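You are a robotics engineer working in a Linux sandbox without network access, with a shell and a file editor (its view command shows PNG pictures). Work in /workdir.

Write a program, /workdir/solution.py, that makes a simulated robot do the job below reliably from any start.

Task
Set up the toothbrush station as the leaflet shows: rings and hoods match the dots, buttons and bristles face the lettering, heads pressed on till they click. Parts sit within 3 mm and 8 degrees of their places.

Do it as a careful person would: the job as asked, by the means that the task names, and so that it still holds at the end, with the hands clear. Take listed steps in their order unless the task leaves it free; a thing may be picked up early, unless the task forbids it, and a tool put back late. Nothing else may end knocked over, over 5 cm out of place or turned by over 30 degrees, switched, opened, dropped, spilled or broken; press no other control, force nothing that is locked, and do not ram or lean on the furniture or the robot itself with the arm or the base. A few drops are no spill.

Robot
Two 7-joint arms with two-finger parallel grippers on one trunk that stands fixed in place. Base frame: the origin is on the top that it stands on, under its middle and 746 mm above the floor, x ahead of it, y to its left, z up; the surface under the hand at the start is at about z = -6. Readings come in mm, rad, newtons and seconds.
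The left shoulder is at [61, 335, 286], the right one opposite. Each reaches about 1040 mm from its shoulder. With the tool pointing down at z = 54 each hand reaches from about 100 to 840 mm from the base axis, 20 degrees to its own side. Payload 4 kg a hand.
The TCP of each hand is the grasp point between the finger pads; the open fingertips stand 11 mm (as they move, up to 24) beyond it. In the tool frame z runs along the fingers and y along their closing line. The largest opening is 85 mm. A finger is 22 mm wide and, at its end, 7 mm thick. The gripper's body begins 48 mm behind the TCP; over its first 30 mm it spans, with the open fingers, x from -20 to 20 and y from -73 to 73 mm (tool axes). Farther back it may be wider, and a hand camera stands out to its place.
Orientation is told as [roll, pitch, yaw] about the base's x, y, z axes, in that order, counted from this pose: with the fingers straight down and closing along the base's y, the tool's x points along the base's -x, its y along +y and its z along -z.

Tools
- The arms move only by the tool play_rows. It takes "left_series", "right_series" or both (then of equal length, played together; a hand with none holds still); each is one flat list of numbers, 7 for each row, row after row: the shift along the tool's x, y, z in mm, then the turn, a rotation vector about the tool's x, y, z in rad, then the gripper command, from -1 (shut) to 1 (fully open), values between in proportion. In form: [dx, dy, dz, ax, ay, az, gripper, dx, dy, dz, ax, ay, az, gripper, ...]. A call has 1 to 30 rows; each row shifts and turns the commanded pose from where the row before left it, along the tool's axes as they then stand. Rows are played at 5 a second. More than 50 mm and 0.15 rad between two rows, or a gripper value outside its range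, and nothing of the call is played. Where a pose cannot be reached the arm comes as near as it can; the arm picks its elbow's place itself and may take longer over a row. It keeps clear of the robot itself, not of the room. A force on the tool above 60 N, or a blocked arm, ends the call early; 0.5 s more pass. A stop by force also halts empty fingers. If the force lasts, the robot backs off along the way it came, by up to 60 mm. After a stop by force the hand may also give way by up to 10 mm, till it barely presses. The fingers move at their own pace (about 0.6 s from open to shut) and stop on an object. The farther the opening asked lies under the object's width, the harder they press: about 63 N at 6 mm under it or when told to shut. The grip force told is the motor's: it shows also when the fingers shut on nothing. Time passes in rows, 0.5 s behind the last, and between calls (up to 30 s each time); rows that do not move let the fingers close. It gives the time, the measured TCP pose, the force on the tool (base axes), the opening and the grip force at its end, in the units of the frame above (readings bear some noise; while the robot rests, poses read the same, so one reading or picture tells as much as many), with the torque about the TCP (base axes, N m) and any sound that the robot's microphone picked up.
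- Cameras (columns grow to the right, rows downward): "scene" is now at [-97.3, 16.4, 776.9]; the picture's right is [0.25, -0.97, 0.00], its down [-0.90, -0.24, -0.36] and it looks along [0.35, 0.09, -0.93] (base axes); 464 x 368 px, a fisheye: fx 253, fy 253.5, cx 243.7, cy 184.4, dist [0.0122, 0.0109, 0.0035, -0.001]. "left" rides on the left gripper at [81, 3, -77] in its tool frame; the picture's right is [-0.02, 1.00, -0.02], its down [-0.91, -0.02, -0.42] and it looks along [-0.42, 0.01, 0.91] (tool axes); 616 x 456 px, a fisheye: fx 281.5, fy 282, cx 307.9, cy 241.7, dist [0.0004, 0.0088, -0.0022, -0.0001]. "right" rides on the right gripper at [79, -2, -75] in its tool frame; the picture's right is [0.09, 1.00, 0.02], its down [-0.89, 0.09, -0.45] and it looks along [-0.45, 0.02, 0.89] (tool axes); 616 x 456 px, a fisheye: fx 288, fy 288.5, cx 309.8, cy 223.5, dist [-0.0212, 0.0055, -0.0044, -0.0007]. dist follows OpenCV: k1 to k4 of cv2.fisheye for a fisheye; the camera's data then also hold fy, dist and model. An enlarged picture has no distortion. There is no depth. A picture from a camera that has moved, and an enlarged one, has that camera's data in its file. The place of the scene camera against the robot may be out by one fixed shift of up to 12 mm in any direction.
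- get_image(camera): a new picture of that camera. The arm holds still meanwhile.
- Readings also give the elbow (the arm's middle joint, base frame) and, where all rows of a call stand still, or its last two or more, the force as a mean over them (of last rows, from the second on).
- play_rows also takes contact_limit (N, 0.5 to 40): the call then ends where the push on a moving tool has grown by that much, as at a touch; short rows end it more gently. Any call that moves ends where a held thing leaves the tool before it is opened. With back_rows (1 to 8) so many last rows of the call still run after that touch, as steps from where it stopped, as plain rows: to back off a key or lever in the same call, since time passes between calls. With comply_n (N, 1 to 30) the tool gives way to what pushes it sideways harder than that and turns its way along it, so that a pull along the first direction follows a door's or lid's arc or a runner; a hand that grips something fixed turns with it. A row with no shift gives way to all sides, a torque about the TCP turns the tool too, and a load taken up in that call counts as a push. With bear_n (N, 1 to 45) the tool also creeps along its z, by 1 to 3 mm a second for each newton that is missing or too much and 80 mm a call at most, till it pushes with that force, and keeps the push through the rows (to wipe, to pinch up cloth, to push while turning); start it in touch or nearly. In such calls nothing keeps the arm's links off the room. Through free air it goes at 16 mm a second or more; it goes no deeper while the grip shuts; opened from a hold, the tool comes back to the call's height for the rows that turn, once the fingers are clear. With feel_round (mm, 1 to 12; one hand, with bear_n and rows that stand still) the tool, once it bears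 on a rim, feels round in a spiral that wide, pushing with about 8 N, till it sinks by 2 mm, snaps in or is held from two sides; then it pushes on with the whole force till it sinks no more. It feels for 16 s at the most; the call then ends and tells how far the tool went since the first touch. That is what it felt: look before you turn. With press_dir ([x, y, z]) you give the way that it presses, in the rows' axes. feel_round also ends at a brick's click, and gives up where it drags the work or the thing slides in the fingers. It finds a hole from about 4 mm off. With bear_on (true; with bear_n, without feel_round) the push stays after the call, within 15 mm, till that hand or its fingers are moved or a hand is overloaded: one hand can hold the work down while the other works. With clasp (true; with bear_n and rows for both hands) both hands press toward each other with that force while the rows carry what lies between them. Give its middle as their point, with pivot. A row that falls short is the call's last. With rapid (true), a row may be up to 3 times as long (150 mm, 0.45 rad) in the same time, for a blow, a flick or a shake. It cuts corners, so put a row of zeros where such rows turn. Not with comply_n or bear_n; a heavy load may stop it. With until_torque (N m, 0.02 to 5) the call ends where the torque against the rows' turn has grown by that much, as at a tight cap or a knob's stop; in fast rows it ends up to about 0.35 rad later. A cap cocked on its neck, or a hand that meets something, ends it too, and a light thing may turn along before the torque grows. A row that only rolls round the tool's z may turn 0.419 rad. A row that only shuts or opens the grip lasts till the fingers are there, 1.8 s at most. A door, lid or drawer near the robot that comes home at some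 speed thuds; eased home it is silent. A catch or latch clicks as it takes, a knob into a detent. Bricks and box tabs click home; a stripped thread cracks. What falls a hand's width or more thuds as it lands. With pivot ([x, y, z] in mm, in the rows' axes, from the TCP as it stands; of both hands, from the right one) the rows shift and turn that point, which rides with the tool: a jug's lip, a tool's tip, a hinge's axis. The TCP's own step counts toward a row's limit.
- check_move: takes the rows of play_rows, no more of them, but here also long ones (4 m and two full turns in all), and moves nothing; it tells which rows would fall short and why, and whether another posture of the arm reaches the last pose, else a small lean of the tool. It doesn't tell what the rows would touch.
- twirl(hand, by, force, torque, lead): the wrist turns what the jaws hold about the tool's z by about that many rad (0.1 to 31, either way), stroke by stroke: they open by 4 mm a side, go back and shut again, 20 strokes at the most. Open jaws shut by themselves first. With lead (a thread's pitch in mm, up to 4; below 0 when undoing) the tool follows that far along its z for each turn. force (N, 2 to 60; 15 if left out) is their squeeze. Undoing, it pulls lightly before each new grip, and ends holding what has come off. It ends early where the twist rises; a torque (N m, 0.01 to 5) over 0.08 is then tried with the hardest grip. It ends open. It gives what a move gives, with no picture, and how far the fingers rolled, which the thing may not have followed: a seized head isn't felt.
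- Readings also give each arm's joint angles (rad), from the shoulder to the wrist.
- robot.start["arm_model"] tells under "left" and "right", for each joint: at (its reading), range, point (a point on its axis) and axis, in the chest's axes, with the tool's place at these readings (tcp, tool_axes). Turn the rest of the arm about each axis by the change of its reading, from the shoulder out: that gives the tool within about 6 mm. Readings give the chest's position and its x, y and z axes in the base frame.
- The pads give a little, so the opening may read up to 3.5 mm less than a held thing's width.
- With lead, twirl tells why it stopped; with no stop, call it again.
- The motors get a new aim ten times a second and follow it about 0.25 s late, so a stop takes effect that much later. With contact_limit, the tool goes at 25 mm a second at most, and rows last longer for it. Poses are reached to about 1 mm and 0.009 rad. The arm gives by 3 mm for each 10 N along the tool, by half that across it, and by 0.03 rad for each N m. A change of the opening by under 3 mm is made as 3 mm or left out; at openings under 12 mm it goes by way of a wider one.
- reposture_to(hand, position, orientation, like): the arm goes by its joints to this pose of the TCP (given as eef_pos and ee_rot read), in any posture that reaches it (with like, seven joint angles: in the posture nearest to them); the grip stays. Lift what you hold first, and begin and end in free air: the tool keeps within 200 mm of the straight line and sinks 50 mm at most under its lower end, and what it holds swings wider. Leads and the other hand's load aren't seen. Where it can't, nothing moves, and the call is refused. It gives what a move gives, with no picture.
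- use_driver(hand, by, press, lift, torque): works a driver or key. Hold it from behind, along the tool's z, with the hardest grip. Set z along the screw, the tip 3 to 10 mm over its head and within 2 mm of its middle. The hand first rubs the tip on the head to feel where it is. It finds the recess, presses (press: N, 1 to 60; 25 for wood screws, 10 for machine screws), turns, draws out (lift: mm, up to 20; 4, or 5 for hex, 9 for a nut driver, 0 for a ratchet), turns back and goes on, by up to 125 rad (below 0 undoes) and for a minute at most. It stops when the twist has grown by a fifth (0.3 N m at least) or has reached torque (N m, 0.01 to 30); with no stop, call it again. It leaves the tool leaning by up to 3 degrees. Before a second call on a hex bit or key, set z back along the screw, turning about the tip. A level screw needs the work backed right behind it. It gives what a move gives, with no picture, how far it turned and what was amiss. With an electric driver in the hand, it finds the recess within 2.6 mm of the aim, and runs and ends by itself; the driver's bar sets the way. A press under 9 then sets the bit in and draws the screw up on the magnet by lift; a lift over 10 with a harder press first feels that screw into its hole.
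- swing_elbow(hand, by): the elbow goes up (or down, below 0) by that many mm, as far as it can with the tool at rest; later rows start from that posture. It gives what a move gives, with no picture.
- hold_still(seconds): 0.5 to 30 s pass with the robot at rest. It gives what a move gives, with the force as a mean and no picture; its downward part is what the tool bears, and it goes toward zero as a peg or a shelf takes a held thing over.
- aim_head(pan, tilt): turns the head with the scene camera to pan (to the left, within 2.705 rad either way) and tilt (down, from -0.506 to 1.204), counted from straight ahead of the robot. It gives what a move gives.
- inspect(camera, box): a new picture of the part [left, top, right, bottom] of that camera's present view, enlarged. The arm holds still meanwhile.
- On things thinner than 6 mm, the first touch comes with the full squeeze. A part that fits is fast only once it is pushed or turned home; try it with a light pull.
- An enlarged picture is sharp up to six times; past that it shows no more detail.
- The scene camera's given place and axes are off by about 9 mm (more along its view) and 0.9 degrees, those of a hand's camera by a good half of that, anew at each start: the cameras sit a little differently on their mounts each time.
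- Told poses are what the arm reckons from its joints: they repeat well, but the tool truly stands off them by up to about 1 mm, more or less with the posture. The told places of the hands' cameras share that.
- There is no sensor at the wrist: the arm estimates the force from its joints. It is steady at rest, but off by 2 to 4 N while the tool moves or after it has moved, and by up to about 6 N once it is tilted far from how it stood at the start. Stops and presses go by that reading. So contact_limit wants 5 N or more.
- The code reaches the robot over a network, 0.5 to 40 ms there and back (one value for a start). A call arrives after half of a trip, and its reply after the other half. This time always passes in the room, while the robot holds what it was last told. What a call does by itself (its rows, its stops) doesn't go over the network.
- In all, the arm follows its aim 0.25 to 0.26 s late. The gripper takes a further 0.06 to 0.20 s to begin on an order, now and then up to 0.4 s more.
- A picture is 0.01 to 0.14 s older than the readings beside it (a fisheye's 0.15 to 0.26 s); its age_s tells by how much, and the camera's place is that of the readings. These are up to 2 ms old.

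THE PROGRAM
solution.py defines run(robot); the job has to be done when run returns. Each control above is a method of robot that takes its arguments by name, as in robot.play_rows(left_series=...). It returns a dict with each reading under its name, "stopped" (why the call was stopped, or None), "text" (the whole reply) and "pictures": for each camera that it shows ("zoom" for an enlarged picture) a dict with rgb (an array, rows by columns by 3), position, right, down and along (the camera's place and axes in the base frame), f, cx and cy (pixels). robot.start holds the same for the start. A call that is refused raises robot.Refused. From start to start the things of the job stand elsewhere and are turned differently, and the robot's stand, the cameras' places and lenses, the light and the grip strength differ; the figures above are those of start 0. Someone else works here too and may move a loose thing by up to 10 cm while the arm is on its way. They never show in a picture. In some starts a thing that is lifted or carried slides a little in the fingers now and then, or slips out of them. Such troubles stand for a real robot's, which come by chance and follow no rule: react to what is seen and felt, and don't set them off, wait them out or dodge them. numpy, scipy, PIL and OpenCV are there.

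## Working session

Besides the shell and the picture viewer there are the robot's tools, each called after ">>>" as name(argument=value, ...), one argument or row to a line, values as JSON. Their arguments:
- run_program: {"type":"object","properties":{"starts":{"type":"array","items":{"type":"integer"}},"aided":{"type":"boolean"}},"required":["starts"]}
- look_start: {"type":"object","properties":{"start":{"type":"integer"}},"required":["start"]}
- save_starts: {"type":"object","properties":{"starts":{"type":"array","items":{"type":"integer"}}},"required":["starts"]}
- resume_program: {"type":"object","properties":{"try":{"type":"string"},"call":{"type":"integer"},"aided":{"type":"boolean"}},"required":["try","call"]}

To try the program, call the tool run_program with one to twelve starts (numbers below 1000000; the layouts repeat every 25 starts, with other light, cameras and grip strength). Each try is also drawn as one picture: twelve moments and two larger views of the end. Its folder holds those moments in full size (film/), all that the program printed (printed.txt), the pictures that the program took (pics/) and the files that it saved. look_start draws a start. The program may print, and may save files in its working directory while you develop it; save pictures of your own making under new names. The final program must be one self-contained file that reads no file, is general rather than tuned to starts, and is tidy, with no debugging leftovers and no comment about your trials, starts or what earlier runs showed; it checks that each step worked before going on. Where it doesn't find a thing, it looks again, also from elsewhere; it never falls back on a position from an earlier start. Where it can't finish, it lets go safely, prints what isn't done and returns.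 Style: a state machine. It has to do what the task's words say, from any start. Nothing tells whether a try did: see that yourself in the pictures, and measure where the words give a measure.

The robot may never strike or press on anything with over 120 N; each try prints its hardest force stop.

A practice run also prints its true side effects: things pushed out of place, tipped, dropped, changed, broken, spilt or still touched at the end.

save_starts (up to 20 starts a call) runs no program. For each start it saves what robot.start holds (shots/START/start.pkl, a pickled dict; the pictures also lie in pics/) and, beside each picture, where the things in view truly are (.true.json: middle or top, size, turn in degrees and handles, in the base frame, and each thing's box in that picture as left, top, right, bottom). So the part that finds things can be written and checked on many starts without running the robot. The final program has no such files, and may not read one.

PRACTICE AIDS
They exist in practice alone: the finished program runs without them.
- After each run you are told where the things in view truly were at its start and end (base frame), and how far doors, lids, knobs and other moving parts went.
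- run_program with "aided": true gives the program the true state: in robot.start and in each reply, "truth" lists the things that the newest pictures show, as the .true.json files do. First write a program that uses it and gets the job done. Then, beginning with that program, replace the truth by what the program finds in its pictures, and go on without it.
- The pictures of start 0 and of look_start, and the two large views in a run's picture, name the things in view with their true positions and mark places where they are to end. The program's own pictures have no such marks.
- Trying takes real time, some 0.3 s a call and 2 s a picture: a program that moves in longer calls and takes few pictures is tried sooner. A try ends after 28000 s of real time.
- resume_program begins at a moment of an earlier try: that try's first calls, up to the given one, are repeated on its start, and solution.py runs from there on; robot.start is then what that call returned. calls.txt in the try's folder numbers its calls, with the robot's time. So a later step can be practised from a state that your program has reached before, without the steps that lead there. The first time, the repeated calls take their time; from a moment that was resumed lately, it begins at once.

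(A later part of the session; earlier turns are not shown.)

```bash
cd /workdir && ls && wc -l src/*.py && cat build.py && cat src/a*.py src/b*.py
```

```text
build.py
calls.sh
dev
lg.sh
mont.py
pics
rep.sh
res.sh
runs
shots
solution.py
src
start0
  129 src/a_geometry.py
  162 src/b_shapes.py
  119 src/c_view.py
  113 src/d_station.py
  167 src/e_fit.py
  124 src/f_find.py
   56 src/g_hand.py
  192 src/h_arm.py
  190 src/i_plan.py
  180 src/j_scene.py
  537 src/k_job.py
 1969 total
import glob,sys
parts=[open(f).read().rstrip('\n') for f in sorted(glob.glob('/workdir/src/*.py'))+sys.argv[1:]]
open('/workdir/solution.py','w').write('\n\n\n'.join(parts)+'\n')
import runpy
assert callable(runpy.run_path('/workdir/solution.py')['run'])
"""Sets up the toothbrush station: timer and tray, beakers, handles, rings, heads, hoods.

Lengths are in mm, angles in rad, poses are 4x4 matrices in the base frame. A part's own frame
has its origin in the middle of its foot, z up and its front (button, bristles) toward -y.
"""
import collections
import contextlib
import copy
import enum
import functools
import itertools

import cv2
import numpy as np
from scipy.optimize import least_squares
from scipy.spatial import ConvexHull
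from scipy.spatial.transform import Rotation

# ---------------------------------------------------------------- geometry

X, Y, Z = np.eye(3)
QUARTER = np.pi / 2


def turn(vector):
    """The pose that turns by a rotation vector."""
    pose = np.eye(4)
    pose[:3, :3] = cv2.Rodrigues(np.array(vector, float))[0]
    return pose


def shift(vector):
    pose = np.eye(4)
    pose[:3, 3] = vector
    return pose


def standing(position, yaw=0.0):
    return shift(position) @ turn(Z * yaw)


def at_height(pose, z):
    return shift(Z * (z - pose[2, 3])) @ pose


def inverse(pose):
    back = np.eye(4)
    back[:3, :3] = pose[:3, :3].T
    back[:3, 3] = -pose[:3, 3] @ pose[:3, :3]
    return back


def apply(pose, points):
    return np.asarray(points, float) @ pose[:3, :3].T + pose[:3, 3]


def rotvec(pose):
    return Rotation.from_matrix(pose[:3, :3]).as_rotvec()


def apart(first, second, distance, angle):
    """Whether two poses differ by more than that."""
    return norm((first - second)[:3, 3]) > distance or norm(rotvec(inverse(first) @ second)) > angle


def heading(vector):
    return float(np.arctan2(vector[1], vector[0]))


def yaw_of(pose):
    return heading(pose[:, 0])


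def lean_of(pose):
    return float(np.arccos(np.clip(pose[2, 2], -1, 1)))


def wrap(angle, period=2 * np.pi):
    return (angle + period / 2) % period - period / 2


def norm(vectors):
    return np.linalg.norm(vectors, axis=-1)


def unit(vectors):
    return vectors / np.maximum(norm(vectors), 1e-9)[..., None]


def outline(z, half_x, half_y=None, corner=None, at=(0.0, 0.0), steps=7):
    """Points round a level rounded rectangle; round a circle if only half_x is given."""
    if half_y is None:
        half_y = corner = half_x
    points = []
    for quarter, (sx, sy) in enumerate(((1, 1), (-1, 1), (-1, -1), (1, -1))):
        for angle in (quarter + np.linspace(0, 1, steps + 1)) * np.pi / 2:
            points.append((at[0] + sx * (half_x - corner) + corner * np.cos(angle),
                           at[1] + sy * (half_y - corner) + corner * np.sin(angle), z))
    points = np.array(points)
    return points[norm(points - np.roll(points, 1, 0)) > 1e-6]


def corners(xs, ys, zs):
    return np.array(list(itertools.product(xs, ys, zs)), float)


def ball(centre, radius):
    """Points all round a centre."""
    return centre + radius * unit(corners((-1, 0, 1), (-1, 0, 1), (-1, 0, 1)))


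def grid(xs, ys, z):
    """Points of a level plane, indexed [y, x]."""
    gx, gy = np.meshgrid(xs, ys)
    return np.stack([gx, gy, np.full(gx.shape, float(z))], -1)


def peaks(score, radius, floor, most):
    """Indices of the highest local maxima of a map, the best first."""
    score = score.astype(np.float32)
    size = 2 * radius + 1
    top = (score >= cv2.dilate(score, np.ones((size, size), np.uint8))) & (score > floor)
    found = []
    for index in np.argwhere(top)[np.argsort(-score[top])]:
        if all(np.abs(index - other).max() > radius for other in found):
            found.append(index)
            if len(found) == most:
                break
    return [tuple(index) for index in found]
# ---------------------------------------------------------------- the parts' shapes


class Solid:
    """A convex body of one paint."""

    def __init__(self, paint, *points, planes=None):
        self.paint = paint
        self.points = np.vstack(points)
        self.planes = np.unique(ConvexHull(self.points).equations.round(5), axis=0) if planes is None else planes

    def moved(self, pose):
        return Solid(self.paint, apply(pose, self.points), planes=self.planes @ inverse(pose))

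    def scaled(self, scale):
        planes = self.planes / np.r_[np.ones(3) * scale, 1]
        return Solid(self.paint, self.points * scale, planes=planes / norm(planes[:, :3])[:, None])

    def skin(self, spacing):
        """Points all over the surface."""
        patches = [self.points]
        for triangle in self.points[ConvexHull(self.points).simplices]:
            count = int(2 * norm(triangle - np.roll(triangle, 1, 0)).max() / spacing) + 1
            weights = [(i, j, count - i - j) for i in range(count + 1) for j in range(count + 1 - i)]
            patches.append(np.array(weights) @ triangle / count)
        points = np.vstack(patches)
        return points[np.unique((points // spacing).astype(int), axis=0, return_index=True)[1]]

    def hides(self, points, eye, margin=0.0):
        """Which points are out of the eye's sight behind this body, grown by margin."""
        height = points @ self.planes[:, :3].T + self.planes[:, 3] - margin
        rise = (eye - points) @ self.planes[:, :3].T
        rise[np.abs(rise) < 1e-9] = 1e-9
        crossing = -height / rise
        enter = np.where(rise < 0, crossing, 0.0).max(-1)
        leave = np.where(rise > 0, crossing, 1.0).min(-1)
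        return np.maximum(enter, 0.0) < np.minimum(leave, 1.0)


class Shape:
    """Solids, and marks: closed curves on the surface, each with the direction that it faces."""

    def __init__(self, solids, marks=()):
        self.solids = solids
        self.marks = marks
        self.points = np.vstack([solid.points for solid in solids])
        self.middle = (self.points.min(0) + self.points.max(0)) / 2
        self.radius = norm(self.points - self.middle).max()

    def scaled(self, scale):
        return Shape([solid.scaled(scale) for solid in self.solids],
                     [(curve * scale, facing) for curve, facing in self.marks])


def lathe(paint, *profile):
    """A round solid through (z, radius) sections."""
    return Solid(paint, *(outline(z, radius) for z, radius in profile))


def loft(paint, *sections):
    """A solid through (z, half x, half y, corner radius) sections."""
    return Solid(paint, *(outline(*section, steps=4) for section in sections))


def squircle(z, half_x, half_y):
    """Points round a level section of a handle."""
    circle = outline(0, 1, steps=9)
    return circle / np.linalg.norm(circle, 3, axis=1)[:, None] * (half_x, half_y, 0) + Z * z


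def on_front(y, z, *size):
    """A mark on a face that looks toward -y."""
    return outline(y, *size, at=(0, z))[:, [0, 2, 1]], -Y


STATION_TOP = 34.0
WELL_FLOOR = 12.0
COLUMNS = (-75.0, -25.0, 25.0, 75.0)
SOCKET_Y = 28.0
DOTS = np.array([(x, -2.0, STATION_TOP + 0.4) for x in COLUMNS])
DOT_RADIUS = 7.5
WELLS = ([("timer", (72, -37), (14.1,)), ("tray", (-30, -37), (57, 18, 10))]
         + [("beaker", (x, 0), (26.5,)) for x in (135, -135)]
         + [("handle", (x, SOCKET_Y), (15.1, 16.6, 9.1)) for x in COLUMNS[::-1]])
SYMMETRY = {"timer": 24, "beaker": 24, "ring": 24, "tray": 2, "hood": 2, "rack": 2, "board": 2,
            "handle": 1, "head": 1, "station": 1, "leaflet": 1}
RACK_SOCKETS = np.array([(x, 0.0, 6.0) for x in (-84, -28, 28, 84)])

SHAPES = {
    "timer": Shape([lathe("pink", (0, 11), (1, 12), (13, 12), (13.7, 11.3)),
                    lathe("pink", (58.3, 11.3), (59, 12), (71, 12), (72, 11)),
                    lathe("pink", (13.7, 8), (24, 8), (36, 1)), lathe("pink", (36, 1), (48, 8), (58.3, 8))],
                   [(outline(72, 11), Z)]),
    "tray": Shape([loft("black", (34, 53, 13.8, 6.4), (34.1, 53, 13.8, 6.4)),
                   loft("steel", (0, 53, 14.5, 7), (34, 55, 15.8, 8.3))]),
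    "beaker": Shape([lathe("cream", (0, 21.7), (2, 23.2), (78, 27.1))], [(outline(78, 25.1), Z)]),
    "handle": Shape([Solid("white", squircle(0, 11.5, 13), squircle(2, 13.2, 14.6), squircle(104, 13.2, 14.6),
                           squircle(128, 10.4, 11.6)),
                     lathe("collar", (128, 7), (136, 7), (137, 6)),
                     lathe("steel", (137, 2), (160, 2), (161, 1))],
                    [on_front(-14.6, 64.5, 6, 32.3, 0.2), on_front(-15.4, 86.6, 4.7)]),
    "ring": Shape([lathe("own", (0, 10), (0.8, 10.7), (8.8, 10.7))], [(outline(8.8, 7.4), Z), (outline(0, 8), -Z)]),
    "head": Shape([lathe("white", (0, 8.4), (4, 8.4), (14, 6.5)),
                   lathe("white", (14, 6.5), (31, 5.4), (52, 3), (56, 2.8)),
                   loft("white", (55, 4.8, 2.2, 1.3), (56, 5.7, 3.1, 2.3), (76.3, 5.7, 3.1, 2.3), (77.3, 4.8, 2.2, 1.3)),
                   Solid("white", corners((-4.8, 4.8), (-12.4, -2.6), (57, 75.7)))]),
    "hood": Shape([loft("own", (0, 9.3, 10.9, 3.6), (27.2, 9.2, 10.8, 3.7), (29, 7.4, 9.1, 2))],
                  [(outline(0, 7, 8.8, 1.5), -Z)]),
    "station": Shape([loft("grey", (0, 170, 62, 3), (STATION_TOP, 170, 62, 3))],
                     [(outline(z, DOT_RADIUS, at=(x, y)), Z) for x, y, z in DOTS]
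                     + [(outline(STATION_TOP, *size, at=at), Z) for _, at, size in WELLS]),
    "rack": Shape([loft("wood", (0, 112, 30, 1), (24.5, 112, 30, 1))],
                  [(outline(24.5, 15.7, 17.2, 5, at=at), Z) for at in RACK_SOCKETS]),
    "board": Shape([loft("wood", (0, 110, 75, 1), (10, 110, 75, 1))]),
    "leaflet": Shape([Solid("white", corners((-210, 210), (0, 4), [4]), corners((-210, 210), (149, 153), [261])),
                      Solid("white", corners((-210, 210), (0, 186), (0, 4)))]),
}


class Thing:
    """A part or a piece of the surroundings, where it is believed to be."""

    def __init__(self, kind, scale, pose, colour=None):
        self.kind = kind
        self.scale = scale
        self.pose = pose
        self.colour = colour
        self.shape = SHAPES[kind].scaled(scale)
        self.paint = colour or self.shape.solids[0].paint

    def __str__(self):
        return f"{self.colour} {self.kind}" if self.colour else self.kind

    def at(self, pose):
        """The same thing at another pose."""
        twin = copy.copy(self)
        twin.pose = pose
        return twin

    def grown(self, share):
        return Thing(self.kind, self.scale * (1 + share), self.pose, self.colour) if share else self

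    @property
    def middle(self):
        return apply(self.pose, self.shape.middle)

    @property
    def bottom(self):
        return self.points()[:, 2].min()

    @property
    def top(self):
        return self.points()[:, 2].max()

    def point(self, nominal):
        return apply(self.pose, np.asarray(nominal, float) * self.scale)

    def points(self):
        return apply(self.pose, self.shape.points)

    def solids(self):
        return [solid.moved(self.pose) for solid in self.shape.solids]
```

```bash
cd /workdir && cat src/c*.py src/d*.py src/e*.py
```

```text
# ---------------------------------------------------------------- pictures

# Vivid paints: hue and its spread in degrees, least saturation.
HUES = {"red": (351, 22, 0.5), "yellow": (285, 13, 0.7), "green": (218, 33, 0.33), "blue": (126, 27, 0.38),
        "pink": (26, 17, 0.28), "wood": (310, 16, 0.33)}
# Pale paints: redness, blueness and their spread, range of brightness.
GREYS = {"white": (0.07, -0.06, 0.11, -1.0, 2.0), "cream": (0.11, -0.27, 0.17, -1.7, 2.0),
         "black": (0.05, -0.02, 0.17, -9.0, -0.8)}


def sample(image, pixels):
    """Interpolates an image at pixels[..., (column, row)]; zero outside of it."""
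    flat = np.asarray(pixels, np.float32).reshape(-1, 2)
    count = len(flat)
    padded = np.zeros((count // 1024 + 1, 1024, 2), np.float32)
    padded.reshape(-1, 2)[:count] = np.clip(flat, -9, 9999)
    values = cv2.remap(image, padded, None, cv2.INTER_LINEAR).astype(np.float32)
    return values.reshape(-1, *image.shape[2:])[:count].reshape(np.shape(pixels)[:-1] + image.shape[2:])


def tone_of(rgb):
    """Logarithmic colour: redness and blueness against green, and brightness."""
    level = np.log(np.asarray(rgb, np.float32) + 6)
    return np.stack([level[..., 0] - level[..., 1], level[..., 2] - level[..., 1], level.mean(-1)], -1)


def ramp(value, zero, one):
    return np.clip((value - zero) / (one - zero), 0, 1)


def likenesses(tone):
    """For each paint, how much tones look like it. They are counted from the tone of the station's top."""
    red, blue, light = cv2.split(tone)
    saturation, angle = cv2.cartToPolar(red, blue, angleInDegrees=True)
    for paint, (hue, spread, vivid) in HUES.items():
        off = 180 - np.abs(np.abs(angle - hue) - 180)
        yield paint, ramp(off, spread + 5, spread - 5) * ramp(saturation, 0.75 * vivid, 1.25 * vivid)
    for paint, (redness, blueness, spread, too_dark, too_light) in GREYS.items():
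        yield paint, (ramp(cv2.magnitude(red - redness, blue - blueness), spread + 0.03, spread - 0.03)
                      * ramp(light, too_dark - 0.15, too_dark + 0.15) * ramp(light, too_light + 0.15, too_light - 0.15))


class Camera:
    """What is known of one camera: its lens, the errors of its mount and of its arm, its colour cast."""

    def __init__(self, name, picture):
        self.name = name
        self.focal = np.array([picture["f"], picture["fy"]])
        self.centre = np.array([picture["cx"], picture["cy"]])
        self.distortion = np.array(picture["dist"])
        self.size = np.array(picture["rgb"].shape[1::-1])
        self.correction = np.eye(4)
        self.bias = np.zeros(3)
        self.white = np.zeros(3, np.float32)

    def box(self, points):
        """The square of the fisheye picture round points that are given in the camera's frame."""
        radial = np.maximum(norm(points[:, :2]), 1e-9)
        angle = np.minimum(np.arctan2(radial, points[:, 2]), 1.0)
        bent = angle * (1 + (angle[:, None] ** np.array([2, 4, 6, 8])) @ self.distortion)
        pixels = points[:, :2] * (bent / radial)[:, None] * self.focal + self.centre
        half = np.clip(np.ptp(pixels, axis=0).max() / 2, 30, self.size[1] / 2 - 20)
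        middle = np.clip((pixels.min(0) + pixels.max(0)) / 2, half, self.size - half)
        return [float(v) for v in (*(middle - half), *(middle + half))]


def told_pose(picture):
    pose = shift(picture["position"])
    axes = np.array([picture["right"], picture["down"], picture["along"]]).T
    pose[:3, :3] = Rotation.from_matrix(axes).as_matrix()
    return pose


class View:
    """An enlarged (pinhole) picture. screens are the solids of the robot that stand in it."""

    def __init__(self, camera, picture, screens=()):
        self.camera = camera
        self.told = told_pose(picture)
        self.focal = picture["f"]
        self.centre = np.array([picture["cx"], picture["cy"]])
        self.rgb = cv2.GaussianBlur(picture["rgb"], (0, 0), 0.8)
        self.size = np.array(self.rgb.shape[1::-1])
        self.screens = list(screens)
        self.settle()

    def settle(self):
        """Takes over what is now known of the camera."""
        self.pose = shift(self.camera.bias) @ self.told @ self.camera.correction
        self.eye = self.pose[:3, 3]
        lens = np.array([[self.focal, 0, self.centre[0]], [0, self.focal, self.centre[1]], [0, 0, 1]])
        self.matrix = lens @ inverse(self.pose)[:3]
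        self.layers = {}

    def layer(self, paint):
        """How much each pixel looks like a paint, from 0 to 255; "clear" is 255 where no screen stands."""
        if not self.layers:
            clear = self.layers["clear"] = np.full(self.rgb.shape[:2], 255, np.uint8)
            for solid in self.screens:
                cv2.fillConvexPoly(clear, cv2.convexHull(self.project(solid.points).astype(np.int32)), 0)
            for name, share in likenesses(tone_of(self.rgb) - self.camera.white):
                self.layers[name] = (share * clear).astype(np.uint8)
        return self.layers[paint]

    def share(self, paint, pixels):
        return sample(self.layer(paint), pixels) / 255

    def project(self, points):
        image = points @ self.matrix[:, :3].T + self.matrix[:, 3]
        return image[..., :2] / np.maximum(image[..., 2:], 1.0)

    def contains(self, pixels, margin=2):
        return ((pixels >= margin) & (pixels < self.size - 1 - margin)).all(-1)

    def shows(self, points):
        return self.share("clear", self.project(points)) > 0.5

    def pixels_per_mm(self, points):
        return self.focal / np.maximum(points @ self.matrix[2, :3] + self.matrix[2, 3], 1.0)
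# ---------------------------------------------------------------- the station and the cameras' errors

DOT_TONES = {"red": (1.2, -0.1), "yellow": (0.3, -1.3), "green": (-0.8, -0.6), "blue": (-0.4, 0.5)}


def find_station(view, z):
    """Looks for the row of four coloured dots at about height z. Returns the station or None."""
    step = 2.0
    plane = grid(np.arange(0, 640, step), np.arange(-500, 500, step), z)
    pixels = view.project(plane)
    tone = sample(tone_of(view.rgb), pixels)
    chroma = np.ascontiguousarray(tone[..., :2])
    spot = norm(cv2.GaussianBlur(chroma, (0, 0), 3 / step) - cv2.GaussianBlur(chroma, (0, 0), 8 / step))
    spot *= view.contains(pixels, 8)
    found = peaks(spot, 6, 0.12, 60)
    if len(found) < 4:
        return None
    spots = np.array([plane[index] for index in found])
    best = 0.03, None
    for first, last in itertools.permutations(spots, 2):
        scale = norm(last - first) / (COLUMNS[-1] - COLUMNS[0])
        if not 0.8 < scale < 1.2:
            continue
        gaps = norm(np.linspace(first, last, 4)[:, None] - spots)
        if gaps.min(1).max() > 4:
            continue
        pose = standing((first + last) / 2, heading(last - first)) @ shift(-DOTS.mean(0) * scale)
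        station = Thing("station", scale, pose)

        def brightness(xs):
            points = station.point([(x, SOCKET_Y, STATION_TOP) for x in xs])
            return tone_of(sample(view.rgb, view.project(points)))[:, 2].mean()

        clearness = brightness((-50, 0, 50)) - brightness(COLUMNS)
        if clearness > best[0]:
            best = clearness, station
    return best[1]


def read_dot(view, station, index, reach):
    """Where one dot shows within reach of its expected place: (pixel, tone against the top) or None."""
    step = 0.4
    span = np.arange(-(reach + DOT_RADIUS + 2), reach + DOT_RADIUS + 2, step)
    plane = station.point(grid(span, span, 0) + DOTS[index])
    pixels = view.project(plane)
    if not view.contains(pixels).all():
        return None
    rgb = sample(view.rgb, pixels)
    chroma = tone_of(rgb)[..., :2]
    chroma = chroma - np.median(chroma, (0, 1))
    vivid = cv2.GaussianBlur(norm(chroma), (0, 0), 1.5)
    middle = np.unravel_index(cv2.GaussianBlur(vivid, (0, 0), 4 / step).argmax(), vivid.shape)
    labels = cv2.connectedComponents((vivid > vivid[middle] / 2).astype(np.uint8))[1]
    blob = (labels == labels[middle]).astype(np.uint8)
    brush = cv2.getStructuringElement(cv2.MORPH_ELLIPSE, (11, 11))
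    core, wide = cv2.erode(blob, brush) > 0, cv2.dilate(blob, brush)
    around = cv2.dilate(wide, np.ones((5, 5), np.uint8)) > wide
    if vivid[middle] < 0.25 or not core.any() or not around.any():
        return None
    dot, top = np.median(rgb[core], 0), np.median(rgb[around], 0)
    across = dot - top * (dot @ top) / (top @ top)
    share = np.where(core, 1.0, np.clip((rgb @ across / (dot @ across) - 0.2) / 0.6, 0, 1) * wide)
    centre = (plane * share[..., None]).sum((0, 1)) / share.sum()
    disc = norm(plane - centre) < DOT_RADIUS * station.scale
    if np.abs(share - disc).sum() > 0.2 * disc.sum():
        return None
    return view.project(centre), (tone_of(dot) - tone_of(top))[:2]


def read_dots(views, station, reach):
    """All dots that show clearly, as (view, index, pixel, tone)."""
    seen = ((view, index, read_dot(view, station, index, reach)) for view in views for index in range(4))
    return [(view, index, *dot) for view, index, dot in seen if dot]


def fit_cameras(sightings, station):
    """Fits the cameras' errors to dots seen from many sides. Returns the station and the mean misfit in mm."""
    views = list(dict.fromkeys(view for view, *_ in sightings))
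    cameras = list(dict.fromkeys(view.camera for view in views))
    spread = np.array([5.0, 5.0, 7.0, 0.012, 0.012, 0.012, 0.8, 0.8, 0.8])

    def misfit(x):
        for camera, error in zip(cameras, x[5:].reshape(-1, 9) * spread):
            camera.correction, camera.bias = shift(error[:3]) @ turn(error[3:6]), error[6:]
        for view in views:
            view.settle()
        dots = apply(standing(x[:3], x[3]), DOTS * x[4])
        gaps = [(view.project(dots[index]) - pixel) / view.pixels_per_mm(dots[index])
                for view, index, pixel, _ in sightings]
        return np.concatenate(gaps + [0.4 * x[5:]])

    first = np.r_[station.pose[:3, 3], yaw_of(station.pose), station.scale, np.zeros(9 * len(cameras))]
    rough = least_squares(misfit, first, x_scale="jac").x
    best = least_squares(misfit, rough, x_scale="jac", loss="soft_l1", f_scale=0.6).x
    gaps = misfit(best)[:2 * len(sightings)].reshape(-1, 2)
    return Thing("station", best[4], standing(best[:3], best[3])), float(norm(gaps).mean())


def balance(views, station):
    """Takes the tone of the station's top as each camera's neutral."""
    top = station.point([(x, y, STATION_TOP) for x in (-100, -50, 0, 50, 100) for y in (-2, 54)])
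    for camera in {view.camera for view in views}:
        tones = [tone_of(sample(view.rgb, view.project(top)))[view.shows(top)] for view in views if view.camera is camera]
        camera.white = np.median(np.vstack(tones), 0)
    for view in views:
        view.settle()


def dot_colours(sightings):
    """The colours' names in the order of the station's columns."""
    tones = [np.median([tone for _, at, _, tone in sightings if at == index], 0) for index in range(4)]
    return max(itertools.permutations(DOT_TONES),
               key=lambda names: sum(unit(tone) @ unit(np.array(DOT_TONES[name])) for tone, name in zip(tones, names)))
# ---------------------------------------------------------------- fitting a shape to pictures

GRAZING = 0.12
DRIFT = 0.003  # by how much of their range views from different postures disagree
SCATTER = np.vstack([np.zeros(7), np.random.default_rng(0).normal(size=(39, 7))])
# How far off a thing may be: three shifts and three turns.
ON_SUPPORT = (2, 2, 0.3, 0, 0, 0.2)
NEARBY = (2, 2, 0.3, 0.004, 0.004, 0.15)
IN_HAND = (1.5, 1, 0.5, 0.02, 0.03, 0.03)
IN_SEAT = (1.5, 1.5, 1.5, 0.02, 0.02, 0.1)
STATION_PLAY = (1.5, 1.5, 0.3, 0, 0, 0.002)
HOST_PLAY = (1.5, 1.5, 0.3, 0.005, 0.005, 0.01)

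Contour = collections.namedtuple("Contour", "points normals painted")


def trace(curve, view):
    """Evenly spaced points round the convex outline of some points, with its outward normals in the picture."""
    pixels = view.project(curve)
    order = cv2.convexHull(pixels.astype(np.float32), returnPoints=False)[:, 0]
    sides = np.roll(pixels[order], -1, 0) - pixels[order]
    ends = np.cumsum(norm(sides))
    count = int(np.clip(2.5 * np.sqrt(ends[-1]), 8, 140))
    way = (np.arange(count) + 0.5) / count * ends[-1]
    side = np.searchsorted(ends, way)
    share = ((ends[side] - way) / np.maximum(norm(sides[side]), 1e-9))[:, None]
    points = curve[order][side] * share + np.roll(curve[order], -1, 0)[side] * (1 - share)
    return points, unit(sides[side])[:, ::-1] * (1, -1)


def contour(thing, view, blockers=()):
    """The edges of a thing that a view should show; painted tells those that border its main paint."""
    solids = thing.solids()
    curves = [solid.points for solid in solids]
    for curve, facing in thing.shape.marks:
        curve = apply(thing.pose, curve)
        if unit(view.eye - curve.mean(0)) @ thing.pose[:3, :3] @ facing > GRAZING:
            curves.append(curve)
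    traces = [trace(curve, view) for curve in curves]
    points, normals = (np.vstack(column) for column in zip(*traces))
    owner = np.repeat(np.arange(len(traces)), [len(found) for found, _ in traces])
    painted = np.isin(owner, [index for index, solid in enumerate(solids) if solid.paint == solids[0].paint])
    pixels = view.project(points)
    seen = view.contains(pixels, 6)
    for index, solid in enumerate(solids if len(solids) > 1 else ()):
        covered = solid.hides(points, view.eye, -0.2)
        if solid.paint == solids[0].paint:
            covered |= painted & solid.hides(points, 2 * points - view.eye, 0.1)
        seen &= ~covered | (owner == index)
    low, high = pixels.min(0), pixels.max(0)
    for solid in (*view.screens, *blockers):
        spread = view.project(solid.points)
        if (spread.min(0) < high).all() and (spread.max(0) > low).all():
            seen[seen] = ~solid.hides(points[seen], view.eye, 0.6)
    return Contour(points[seen], normals[seen], painted[seen])


def edges_near(view, edge, reach):
    """The clearest steps of colour across a contour: their offsets in mm and their strengths from 0 to 1."""
    zoom = view.pixels_per_mm(edge.points)
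    span = int(max(reach * zoom.mean(), 3)) + 3
    steps = np.arange(-span, span + 1)
    lines = view.project(edge.points)[:, None] + edge.normals[:, None] * steps[:, None]
    along = edge.normals[:, None, ::-1] * (1.5, -1.5)
    tone = tone_of(np.mean([sample(view.rgb, lines + side * along) for side in (-1, 0, 1)], 0) + 6)
    change = norm((tone[:, 4:] + tone[:, 3:-1] - tone[:, 1:-3] - tone[:, :-4]) * (1.0, 1.0, 0.5))
    change *= view.contains(lines[:, 2:-2], 4)
    before, here, after = change[:, :-2], change[:, 1:-1], change[:, 2:]
    height = np.where((here > before) & (here >= after), here, 0)
    offsets = steps[3:-3] + 0.5 * (after - before) / np.maximum(2 * here - before - after, 1e-6)
    rows, best = np.arange(len(height))[:, None], np.argsort(-height, 1)[:, :4]
    height = height[rows, best]
    strength = ramp(height, 0.04, 0.14) * np.sqrt(height / np.maximum(height[:, :1], 1e-6))
    return np.where(height > 0, offsets[rows, best], 0) / zoom[:, None], strength


def blur_of(view, edge):
    """How closely, in mm, a contour can be expected to meet the edges in a view."""
    zoom = view.pixels_per_mm(edge.points)
    return np.hypot(0.8 / zoom, 0.2 + view.focal / zoom / 1000)


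def looks_round(thing, views):
    """Whether the views can't tell how a thing is turned about its own axis."""
    if thing.kind == "handle":
        return all(unit(thing.middle - view.eye) @ thing.pose[:3, 1] < 1.5 * GRAZING for view in views)
    return SYMMETRY[thing.kind] > 2


def descend(errors, slopes, offsets, strength, blur, slack):
    """Moves each of many guessed errors to where it meets most edges. Returns the likeliest outcome."""
    for share in (1.0, 1.0, 0.8, 0.6, 0.5, 0.4, 0.3):
        gaps = offsets - (errors @ slopes.T)[..., None]
        weights = strength * np.exp(-0.5 * gaps ** 2 / ((share * slack) ** 2 + blur[:, None] ** 2))
        support = weights.sum(-1) + 0.15
        likelihood = 0.25 * np.log(support).sum(-1) - 0.5 * (errors ** 2).sum(-1)
        weights *= (0.25 / support / blur ** 2)[..., None]
        normal = (slopes.T * weights.sum(-1)[:, None]) @ slopes + np.eye(slopes.shape[1])
        errors = np.linalg.solve(normal, ((weights * offsets).sum(-1) @ slopes)[..., None])[..., 0]
    return errors[likelihood.argmax()]


def fit(thing, views, spread, blockers=(), frame=None, reach=5.0):
    """The thing moved onto the edges in views.

    spread tells how far it may be off: three shifts and three turns, along the axes of frame."""
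    frame = shift(thing.point((0, 0, thing.shape.middle[2]))) if frame is None else frame
    drifts = [DRIFT * norm(view.eye - thing.middle) * (len(views) > 1) for view in views]
    spread = np.array([*spread, 0.03 * (thing.kind == "leaflet"), *np.repeat(drifts, 2)])
    if looks_round(thing, views) and abs(thing.pose[:3, 2] @ frame[:3, 2]) > 0.9:
        spread[5] = 0
    error = np.zeros(len(spread))

    def moved():
        step = error * spread
        return thing.at(frame @ shift(step[:3]) @ turn(step[3:6]) @ inverse(frame) @ thing.pose).grown(step[6])

    for width, guesses in ((reach, 1.3 * SCATTER), (reach / 2, 0.6 * SCATTER[:12]), (1.5, SCATTER[:1])):
        columns, found = [], moved()
        for index, view in enumerate(views):
            own = slice(7 + 2 * index, 9 + 2 * index)
            edge = contour(found, view, blockers)
            if len(edge.points) < 6:
                continue
            edge.points[:] += view.pose[:3, :2] @ (error * spread)[own]
            pixels = view.project(edge.points)
            across = (edge.normals @ view.matrix[:2, :3]
                      - (edge.normals * pixels).sum(1)[:, None] * view.matrix[2, :3]) / view.focal
            lever = np.cross(edge.points - frame[:3, 3], across)
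            swell = ((edge.points - thing.pose[:3, 3]) * across).sum(1)
            slopes = np.zeros((len(across), len(spread)))
            slopes[:, :7] = np.column_stack([across @ frame[:3, :3], lever @ frame[:3, :3], swell])
            slopes[:, own] = edge.normals
            slopes *= spread
            offsets, strength = edges_near(view, edge, width)
            columns.append((slopes, offsets + (slopes @ error)[:, None], strength, blur_of(view, edge)))
        if not columns:
            break
        guesses = error + np.pad(guesses, ((0, 0), (0, 2 * len(views))))
        error = descend(guesses, *(np.concatenate(column) for column in zip(*columns)), width / 4)
    return moved()


def agreement(thing, views, blockers=()):
    """The shares of a thing's visible contour that lie on edges and that have its paint inside."""
    hits, paints = [], []
    for view in views:
        edge = contour(thing, view, blockers)
        if len(edge.points) < 6:
            continue
        offsets, strength = edges_near(view, edge, 1.5)
        blur = blur_of(view, edge)
        hits += list((np.minimum(1.5 * strength, 1) * np.exp(-0.25 * (offsets / blur[:, None]) ** 2)).max(1))
        depth = (blur + 0.7) * view.pixels_per_mm(edge.points)
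        if thing.paint in (*HUES, *GREYS):
            inside = view.project(edge.points) - edge.normals * depth[:, None]
            paints += list(view.share(thing.paint, inside)[edge.painted])
    return sum(hits) / (len(hits) + 3), sum(paints) / (len(paints) + 3)


def best_fit(guesses, views, spread, blockers=(), frame=None):
    """Fits each guess. Returns the one that the views bear out best with least change, the first if in doubt."""
    found = [fit(guess, views, spread, blockers, frame) for guess in guesses]
    scores = np.array([agreement(thing, views, blockers) for thing in found]) @ (1, 0.3)
    scores -= [0.02 * norm(thing.middle - guess.middle) for thing, guess in zip(found, guesses)]
    scores[0] += 0.04
    return found[scores.argmax()]
```

```bash
cd /workdir && cat src/f*.py src/g*.py src/h*.py
```

```text
# ---------------------------------------------------------------- finding things

# The sides, other than the foot, on which a part can lie.
SIDES = {"timer": (X,), "beaker": (X,), "ring": (X,), "tray": (Y,), "hood": (X, Y, Z),
         "handle": (X, -X, Y, -Y), "head": (X, -X, Y, -Y)}


def resting(thing, down):
    """The thing lying on that side, with its middle above the origin."""
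    planes = ConvexHull(thing.shape.points - thing.shape.middle).equations
    face = planes[(planes[:, :3] @ down / -planes[:, 3]).argmax()]
    roll = unit(np.cross(face[:3], -Z) + 1e-6 * X) * np.arccos(np.clip(-face[2], -1, 1))
    return thing.at(shift(Z * -face[3]) @ turn(roll) @ shift(-thing.shape.middle))


def spun(thing, angle):
    """The thing turned about the upright line through its middle."""
    return thing.at(standing(thing.middle, angle) @ shift(-thing.middle) @ thing.pose)


def coverage(paint, views, area, step, heights):
    """A map of an area (two corners), indexed [y, x]: the share of the views that show a paint at these heights."""
    cells = tuple(int(count) + 1 for count in (area[1] - area[0]) / step)
    sums = np.zeros((2, *cells[::-1]), np.float32)
    for view, z in itertools.product(views, heights):
        plane = np.array([[step, 0, area[0][0]], [0, step, area[0][1]], [0, 0, z], [0, 0, 1]])
        for total, layer in zip(sums, (paint, "clear")):
            total += cv2.warpPerspective(view.layer(layer), view.matrix @ plane, cells,
                                         flags=cv2.INTER_NEAREST | cv2.WARP_INVERSE_MAP)
    return sums[0] / (sums[1] + 75 * len(heights))


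def blobs(thing, views, area, z, most):
    """Places in an area at which all views show about as much of the paint as this thing has."""
    points = np.vstack([solid.points for solid in thing.solids() if solid.paint == thing.shape.solids[0].paint])
    size = np.sqrt(ConvexHull(points[:, :2]).volume / np.pi)
    step = max(size / 8, 2.5)
    low, height = z + points[:, 2].min(), np.ptp(points[:, 2])
    levels = np.array((0.2, 0.5, 0.8) if height > 2.5 * size else (0.6,))
    votes = coverage(thing.paint, views, area, step, low + levels * height) ** 2
    score = cv2.GaussianBlur(votes, (0, 0), 0.6 * size / step) - cv2.GaussianBlur(votes, (0, 0), 1.6 * size / step)
    return [np.r_[area[0] + step * np.array(index[::-1]), 0] for index in peaks(score, int(size / step), 0.006, most)]


def best_views(thing, views, most=5, blockers=()):
    """The few views that show a thing most fully and sharply."""
    points = thing.points()[::len(thing.shape.points) // 24 + 1]
    worth = []
    for view in views:
        seen = view.shows(points)
        for solid in blockers if seen.any() else ():
            seen &= ~solid.hides(points, view.eye)
        worth.append(seen.mean() ** 2 * view.pixels_per_mm(thing.middle))
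    return [views[index] for index in np.argsort(worth)[::-1][:most] if worth[index] > 0.02]


def contrast(thing, views, shifts, depth, blockers=()):
    """For each shift of a thing, how much more of its paint lies inside its contour than outside."""
    total, weight = np.zeros(len(shifts)), 6.0
    for view in views:
        edge = contour(thing, view, blockers)
        some = np.flatnonzero(edge.painted)[::edge.painted.sum() // 48 + 1]
        pixels = view.project(edge.points[some] + shifts[:, None])
        across = edge.normals[some] * np.maximum(depth * view.pixels_per_mm(edge.points[some]), 1.5)[:, None]
        inside, outside = view.share(thing.paint, np.stack([pixels - across, pixels + 1.3 * across]))
        seen = view.share("clear", pixels + 1.3 * across)
        total += ((inside - outside) * seen).sum(1)
        weight = weight + seen.sum(1)
    return total / weight


def close_in(thing, views, blockers=(), period=0.0):
    """The thing shifted and turned on its support to where it stands out most, and how much it does."""
    radius = norm((thing.points() - thing.middle)[:, :2]).max()
    step = max(radius / 10, 1.5)
    angles = np.linspace(0, period, int(period * radius / step / 2) + 1, endpoint=False) if period > 1 else [0]
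    growths = [0]
    for count in (4, 2, 2, 2):
        span = np.arange(-count, count + 1) * step
        shifts = grid(span, span, 0).reshape(-1, 3)
        options = [spun(thing, angle).grown(growth) for angle in angles for growth in growths]
        scores = np.array([contrast(option, views, shifts, max(step, 1.2), blockers) for option in options])
        which, where = np.unravel_index(scores.argmax(), scores.shape)
        thing = options[which].at(shift(shifts[where]) @ options[which].pose)
        if scores.max() < 0.15 or step < 1:
            break
        changes = np.array([0, -1, 1]) * step / radius
        angles, growths = changes if period > 1 else [0], changes / 2 if thing.kind == "leaflet" else [0]
        step /= 2
    return thing, scores.max()


def shade(thing, views, blockers=()):
    """The evidence that a thing's first mark (a handle's panel, a hood's mouth) is dark wherever it should show."""
    curve, facing = thing.shape.marks[0]
    inner, outer = (apply(thing.pose, curve + unit(curve - curve.mean(0)) * (1.6 * side)) for side in (-1, 1))
    if thing.kind == "handle":
        inner, outer = (thing.point(corners((-x, x), [y], range(44, 96, 5))) for x, y in ((4, -14.7), (10, -12.7)))
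    evidence = 0.0
    for view in views:
        squareness = unit(view.eye - inner.mean(0)) @ thing.pose[:3, :3] @ facing
        seen = view.shows(inner) & view.shows(outer)
        for solid in blockers:
            seen[seen] = ~solid.hides(inner[seen], view.eye)
        inside, outside = (tone_of(sample(view.rgb, view.project(points)))[:, 2] for points in (inner, outer))
        evidence += ramp(squareness, 0.05, 0.35) * ((ramp(outside - inside, 0.05, 0.35) - 0.35) * seen).mean()
    return evidence


def oriented(thing, views, blockers=()):
    """Of the ways round that give about the same contour, the one that the views bear out."""
    if thing.kind == "handle":
        twists = [turn(Z * angle) for angle in np.arange(12) * np.pi / 6]
    elif thing.kind == "hood":
        twists = [turn(X * flip) @ turn(Z * angle) for flip in (0, np.pi) for angle in (0, QUARTER)]
    else:
        return thing
    middle = shift(thing.shape.middle)
    options = []
    for twist in twists:
        option = thing.at(thing.pose @ middle @ twist @ inverse(middle))
        option.pose = shift(Z * (thing.bottom - option.bottom)) @ option.pose
        options.append(fit(option, views, ON_SUPPORT, blockers))
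    return max(options, key=lambda option: shade(option, views, blockers) + 4 * agreement(option, views, blockers)[0])
# ---------------------------------------------------------------- the hand's body

FULL_OPENING = 85.0


def hand_pose(position, azimuth, tilt=0.0):
    """The tool pointing down with its camera toward azimuth; a tilt above 0 lowers the camera."""
    return standing(position, azimuth) @ turn(Y * tilt) @ turn(X * np.pi)


def tip_reach(opening):
    """How far the fingertips stand beyond the TCP."""
    return np.sqrt(57.0 ** 2 - (opening / 2 - 6) ** 2) - 32.7


@functools.lru_cache(None)
def finger_solids(opening):
    inner, tip = opening / 2, tip_reach(opening)
    elbow = 69 - 7 * (opening / FULL_OPENING) ** 2
    solids = []
    for side in (-1, 1):
        def plate(half, *section):
            return np.array([(x, side * y, z) for x in (-half, half) for y, z in section])

        pad = side * inner, side * (inner + 7.5)
        solids += [
            Solid("pad", corners((-11, 11), pad, (tip - 38, tip - 3.5)), corners((-7.5, 7.5), pad, [tip])),
            Solid("back", plate(8, (inner + 7, tip - 3), (inner + 14, tip - 6), (inner + 14, tip - 40),
                                (inner + 7, tip - 40))),
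            Solid("knuckle", plate(13.5, (inner + 1, tip - 38), (inner + 14, tip - 37), (inner + 30, tip - 43),
                                   (inner + 33, tip - 52), (inner + 1, tip - 52))),
            Solid("link", plate(19.5, (inner + 19, tip - 51), (inner + 24, tip - 44), (inner + 32, tip - 47),
                                (elbow + 6, -88), (elbow - 6, -94))),
            Solid("link", plate(19.5, (inner + 1, tip - 40), (inner + 13, tip - 40), (inner + 14, tip - 48),
                                (20, -80), (7, -76)))]
    return solids


PALM = Solid("palm", corners((-19, 19), (-22, 22), [-49]), corners((-19, 19), (-42, 42), (-75, -100)))
BODY_SOLIDS = [
    PALM,
    lathe("wrist", (-92, 38), (-260, 40), (-330, 48)),
    Solid("plug", corners((-58, -33), (-18, 18), (-83, -122))),
    Solid("camera", corners((62, 98), (-16, 16), (-76, -118))),
    Solid("visor", corners((30, 78), (-46, 46), (-133, -175)))]


@functools.lru_cache(None)
def hand_skin(opening):
    """Points all over the hand, in the tool's frame."""
    return np.vstack([solid.skin(8 if solid.paint == "link" else 4) for solid in finger_solids(opening)]
                     + [solid.skin(12) for solid in BODY_SOLIDS])


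def lowest_point(pose, opening):
    return apply(pose, hand_skin(round(opening)))[:, 2].min()
# ---------------------------------------------------------------- an arm

ROW_TIME = 0.2
TRAVEL_Z = 330.0
GIVE = 0.33  # mm for each newton along the tool
TOLD_ZERO = np.diag([-1.0, 1.0, -1.0])


class Halted(Exception):
    """A move ended before its goal."""


class Arm:
    """One arm with its hand camera. aim is the commanded pose of the tool, pose the measured one."""

    def __init__(self, robot, name):
        self.robot = robot
        self.name = name
        model = robot.start["arm_model"][name]
        axes, points = np.array(model["axis"]), np.array(model["point"])
        self.shoulder = np.array(robot.start["chest position"]) + (*points[0, :2], points[1, 2])
        self.side = np.sign(self.shoulder[1])
        links = np.diff([points[1], points[3], points[5], model["tcp"]], axis=0)
        self.links = norm(links)
        self.senses = np.sign([axes[0, 2], 1, 1, 1, axes[4] @ links[1], 1, axes[6] @ links[2]])
        self.asked = FULL_OPENING
        self.clicks = 0
        self.failed = []
        picture = robot.start["pictures"][name]
        self.camera = Camera(name, picture)
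        self.read(robot.start)
        self.aim = self.pose
        self.mount = inverse(self.pose) @ told_pose(picture)

    def read(self, reply):
        self.pose = shift(reply[f"{self.name}_eef_pos"] + self.camera.bias)
        self.pose[:3, :3] = Rotation.from_euler("xyz", reply[f"{self.name}_ee_rot"]).as_matrix() @ TOLD_ZERO
        self.force = np.array(reply.get(f"{self.name}_mean force", reply[f"{self.name}_ft_force"]))
        self.opening = reply[f"{self.name}_opening"]
        self.squeeze = reply[f"{self.name}_gripper_force"]
        self.joints = np.array(reply[f"{self.name}_joint angles"]) * self.senses
        self.text = reply["text"]
        self.clicks += any(sound in self.text.partition("heard:")[2] for sound in ("snap", "click"))

    def wrist(self, pose):
        """Where the wrist is at a pose of the tool, seen from the shoulder."""
        return pose[:3, 3] - pose[:3, 2] * self.links[2] - self.shoulder

    def posture(self, pose, strict=True):
        """The joint angles that reach a pose with the elbow straight up; if strict, None near a limit."""
        wrist = self.wrist(pose)
        upper, fore, _ = self.links
        span, pan = np.clip(norm(wrist), upper - fore + 1, upper + fore - 1), heading(wrist)
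        lift = np.arccos(unit(wrist)[2]) - np.arccos((upper ** 2 + span ** 2 - fore ** 2) / (2 * upper * span))
        bend = np.arccos((span ** 2 - upper ** 2 - fore ** 2) / (2 * upper * fore))
        rest = inverse(turn(Z * pan) @ turn(Y * (lift + bend))) @ pose @ turn(Z * np.pi)
        twist, nod, roll = heading(rest[:, 2]), lean_of(rest), np.arctan2(rest[2, 1], -rest[2, 0])
        within = (norm(wrist[:2]) > 90 and abs(pan) < 2.6 and 0.35 < bend < 2.47 and abs(twist) < 2.2
                  and 0.15 < nod < 1.95 and abs(roll) < 2.95)
        return np.array([pan, lift, 0.0, bend, twist, nod, roll]) if within or not strict else None

    def reached(self, posture):
        """The tool's pose at these joint angles."""
        pan, lift, swivel, bend, twist, nod, roll = posture
        upper, fore, tool = (Z * length for length in self.links)
        return (standing(self.shoulder, pan) @ turn(Y * lift) @ standing(upper, swivel) @ turn(Y * bend)
                @ standing(fore, twist) @ turn(Y * nod) @ standing(tool, roll + np.pi))

    def overhead(self, pose):
        """The pose at travel height above this one, leaning less if the wrist needs that; None out of reach."""
        pose = at_height(pose, TRAVEL_Z)
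        for share in (0, 0.15, 0.3):
            option = pose @ turn(np.cross(pose[2, :3], Z) * share)
            if self.posture(option) is not None:
                return option
        return None

    def arc(self, goal):
        """Poses at travel height, from above the tool to above a goal, that keep every joint in its range."""
        start, goal = (at_height(pose, TRAVEL_Z) if self.overhead(pose) is None else self.overhead(pose)
                       for pose in (self.aim, goal))
        first, last = self.posture(start, strict=False), self.posture(goal, strict=False)
        change = last - first
        way = abs(change[0]) * max(norm(self.wrist(pose)[:2]) for pose in (start, goal))
        count = max(way / 40, norm((goal - start)[:3, 3]) / 35, abs(change[6] - change[0]) / 0.12, abs(change[4]) / 0.12)
        return [at_height(self.reached(posture), TRAVEL_Z) for posture in np.linspace(first, last, int(count) + 2)]

    def rows(self, poses, speed, turn_speed):
        """Rows that lead from the commanded pose through poses in straight lines."""
        rows, last = [], self.aim
        for pose in poses:
            way, twist = pose[:3, 3] - last[:3, 3], rotvec(inverse(last) @ pose)
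            count = int(max(norm(way) / speed, norm(twist) / turn_speed) / ROW_TIME + 0.999)
            for index in range(count):
                axes = (last @ turn(twist * index / count))[:3, :3]
                rows.append([*(way @ axes / count), *(twist / count)])
            last = pose
        return rows

    def series(self, rows):
        command = np.clip(2 * self.asked / FULL_OPENING - 1, -1, 1)
        return {f"{self.name}_series": [float(value) for row in rows for value in (*row, command)]}

    def play(self, rows, goal, **options):
        """Plays rows that end at goal. Returns whether the tool got there."""
        for first in range(0, len(rows), 30):
            reply = self.robot.play_rows(**self.series(rows[first:first + 30]), **options)
            self.read(reply)
            if reply["stopped"] or "out of reach" in self.text:
                self.aim = self.pose
                return False
        arrived = norm((goal - self.pose)[:3, 3]) < 30
        self.aim = goal if arrived else self.pose
        return arrived

    def move(self, *poses, speed=240.0, turn_speed=0.73, settle=0):
        if not self.play(self.rows(poses, speed, turn_speed) + [np.zeros(6)] * settle, poses[-1]):
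            raise Halted(self.text)

    def feel(self, pose):
        """Goes straight down toward a pose. Returns whether it was stopped on the way, as by a touch."""
        if self.play(self.rows([pose], 25, 0.3), pose, contact_limit=8):
            return False
        self.aim = at_height(pose, self.pose[2, 3])
        return True

    def bear(self, force):
        """Goes down till the tool presses with about that force."""
        for _ in range(3):
            if self.force[2] < force - 6:
                self.move(shift(Z * -GIVE * (force - self.force[2])) @ self.aim, speed=15)

    def ease(self):
        """Takes the pressure off the tool."""
        self.move(at_height(self.aim, self.pose[2, 3]), speed=30)

    def grip(self, opening):
        self.asked = opening
        self.play([np.zeros(6)], self.aim)

    def swing(self, pose, posture=None, splits=3):
        """Goes to a pose by the joints, which brings the elbow up. A way that is refused is halved."""
        posture = self.posture(pose, strict=False) if posture is None else posture
        angles = Rotation.from_matrix(pose[:3, :3] @ TOLD_ZERO).as_euler("xyz")
        try:
            reply = self.robot.reposture_to(hand=self.name, position=(pose[:3, 3] - self.camera.bias).tolist(),
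                                            orientation=angles.tolist(), like=(posture * self.senses).tolist())
        except self.robot.Refused:
            if not splits:
                raise
            halfway = (self.joints + posture) / 2
            self.swing(at_height(self.reached(halfway), (self.aim + pose)[2, 3] / 2), halfway, splits - 1)
            self.swing(pose, posture, splits - 1)
        else:
            self.read(reply)
            self.aim = self.pose if reply["stopped"] else pose
            if reply["stopped"]:
                raise Halted(self.text)

    def follow(self, poses):
        """Goes along a way. Where the upper arm stands upright, rows would let the elbow wander: it swings then."""
        postures = np.array([self.posture(pose, strict=False) for pose in (self.aim, *poses)])
        wandered = np.abs(self.joints - postures[0]).max() > 0.5
        if wandered or (postures[:, 1].min() < 0.15 and np.ptp(postures[:, 0]) > 0.1):
            height = max(TRAVEL_Z, *(pose[2, 3] for pose in poses))
            self.move(at_height(poses[0], height))
            with contextlib.suppress(self.robot.Refused):
                self.swing(at_height(poses[-1], height))
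            poses = [*(at_height(pose, height) for pose in self.arc(poses[-1])), poses[-1]]
        self.move(*poses, settle=2)

    def viewpoint(self, target, distance, azimuth, tilt):
        """The tool's pose at which the camera looks straight at a target from that far."""
        pose = hand_pose((0, 0, 0), azimuth, tilt)
        lens = pose @ self.mount
        return shift(target - lens[:3, 2] * distance - lens[:3, 3]) @ pose

    def before_lens(self, points):
        return apply(inverse(self.pose @ self.mount @ self.camera.correction), points)

    def faces(self, point):
        """Whether a point lies well within the camera's field."""
        right, down, _ = unit(self.before_lens(point))
        return abs(right) < 0.64 and abs(down) < 0.5

    def look(self, points):
        """A view of the room round these points."""
        if apart(self.aim, self.pose, 1.7, 0.013):
            self.aim = self.pose
        reply = self.robot.inspect(camera=self.name, box=self.camera.box(self.before_lens(points)))
        hand = [solid.moved(self.pose) for solid in (PALM, *finger_solids(round(self.opening)))]
        return View(self.camera, reply["pictures"]["zoom"], hand)
```

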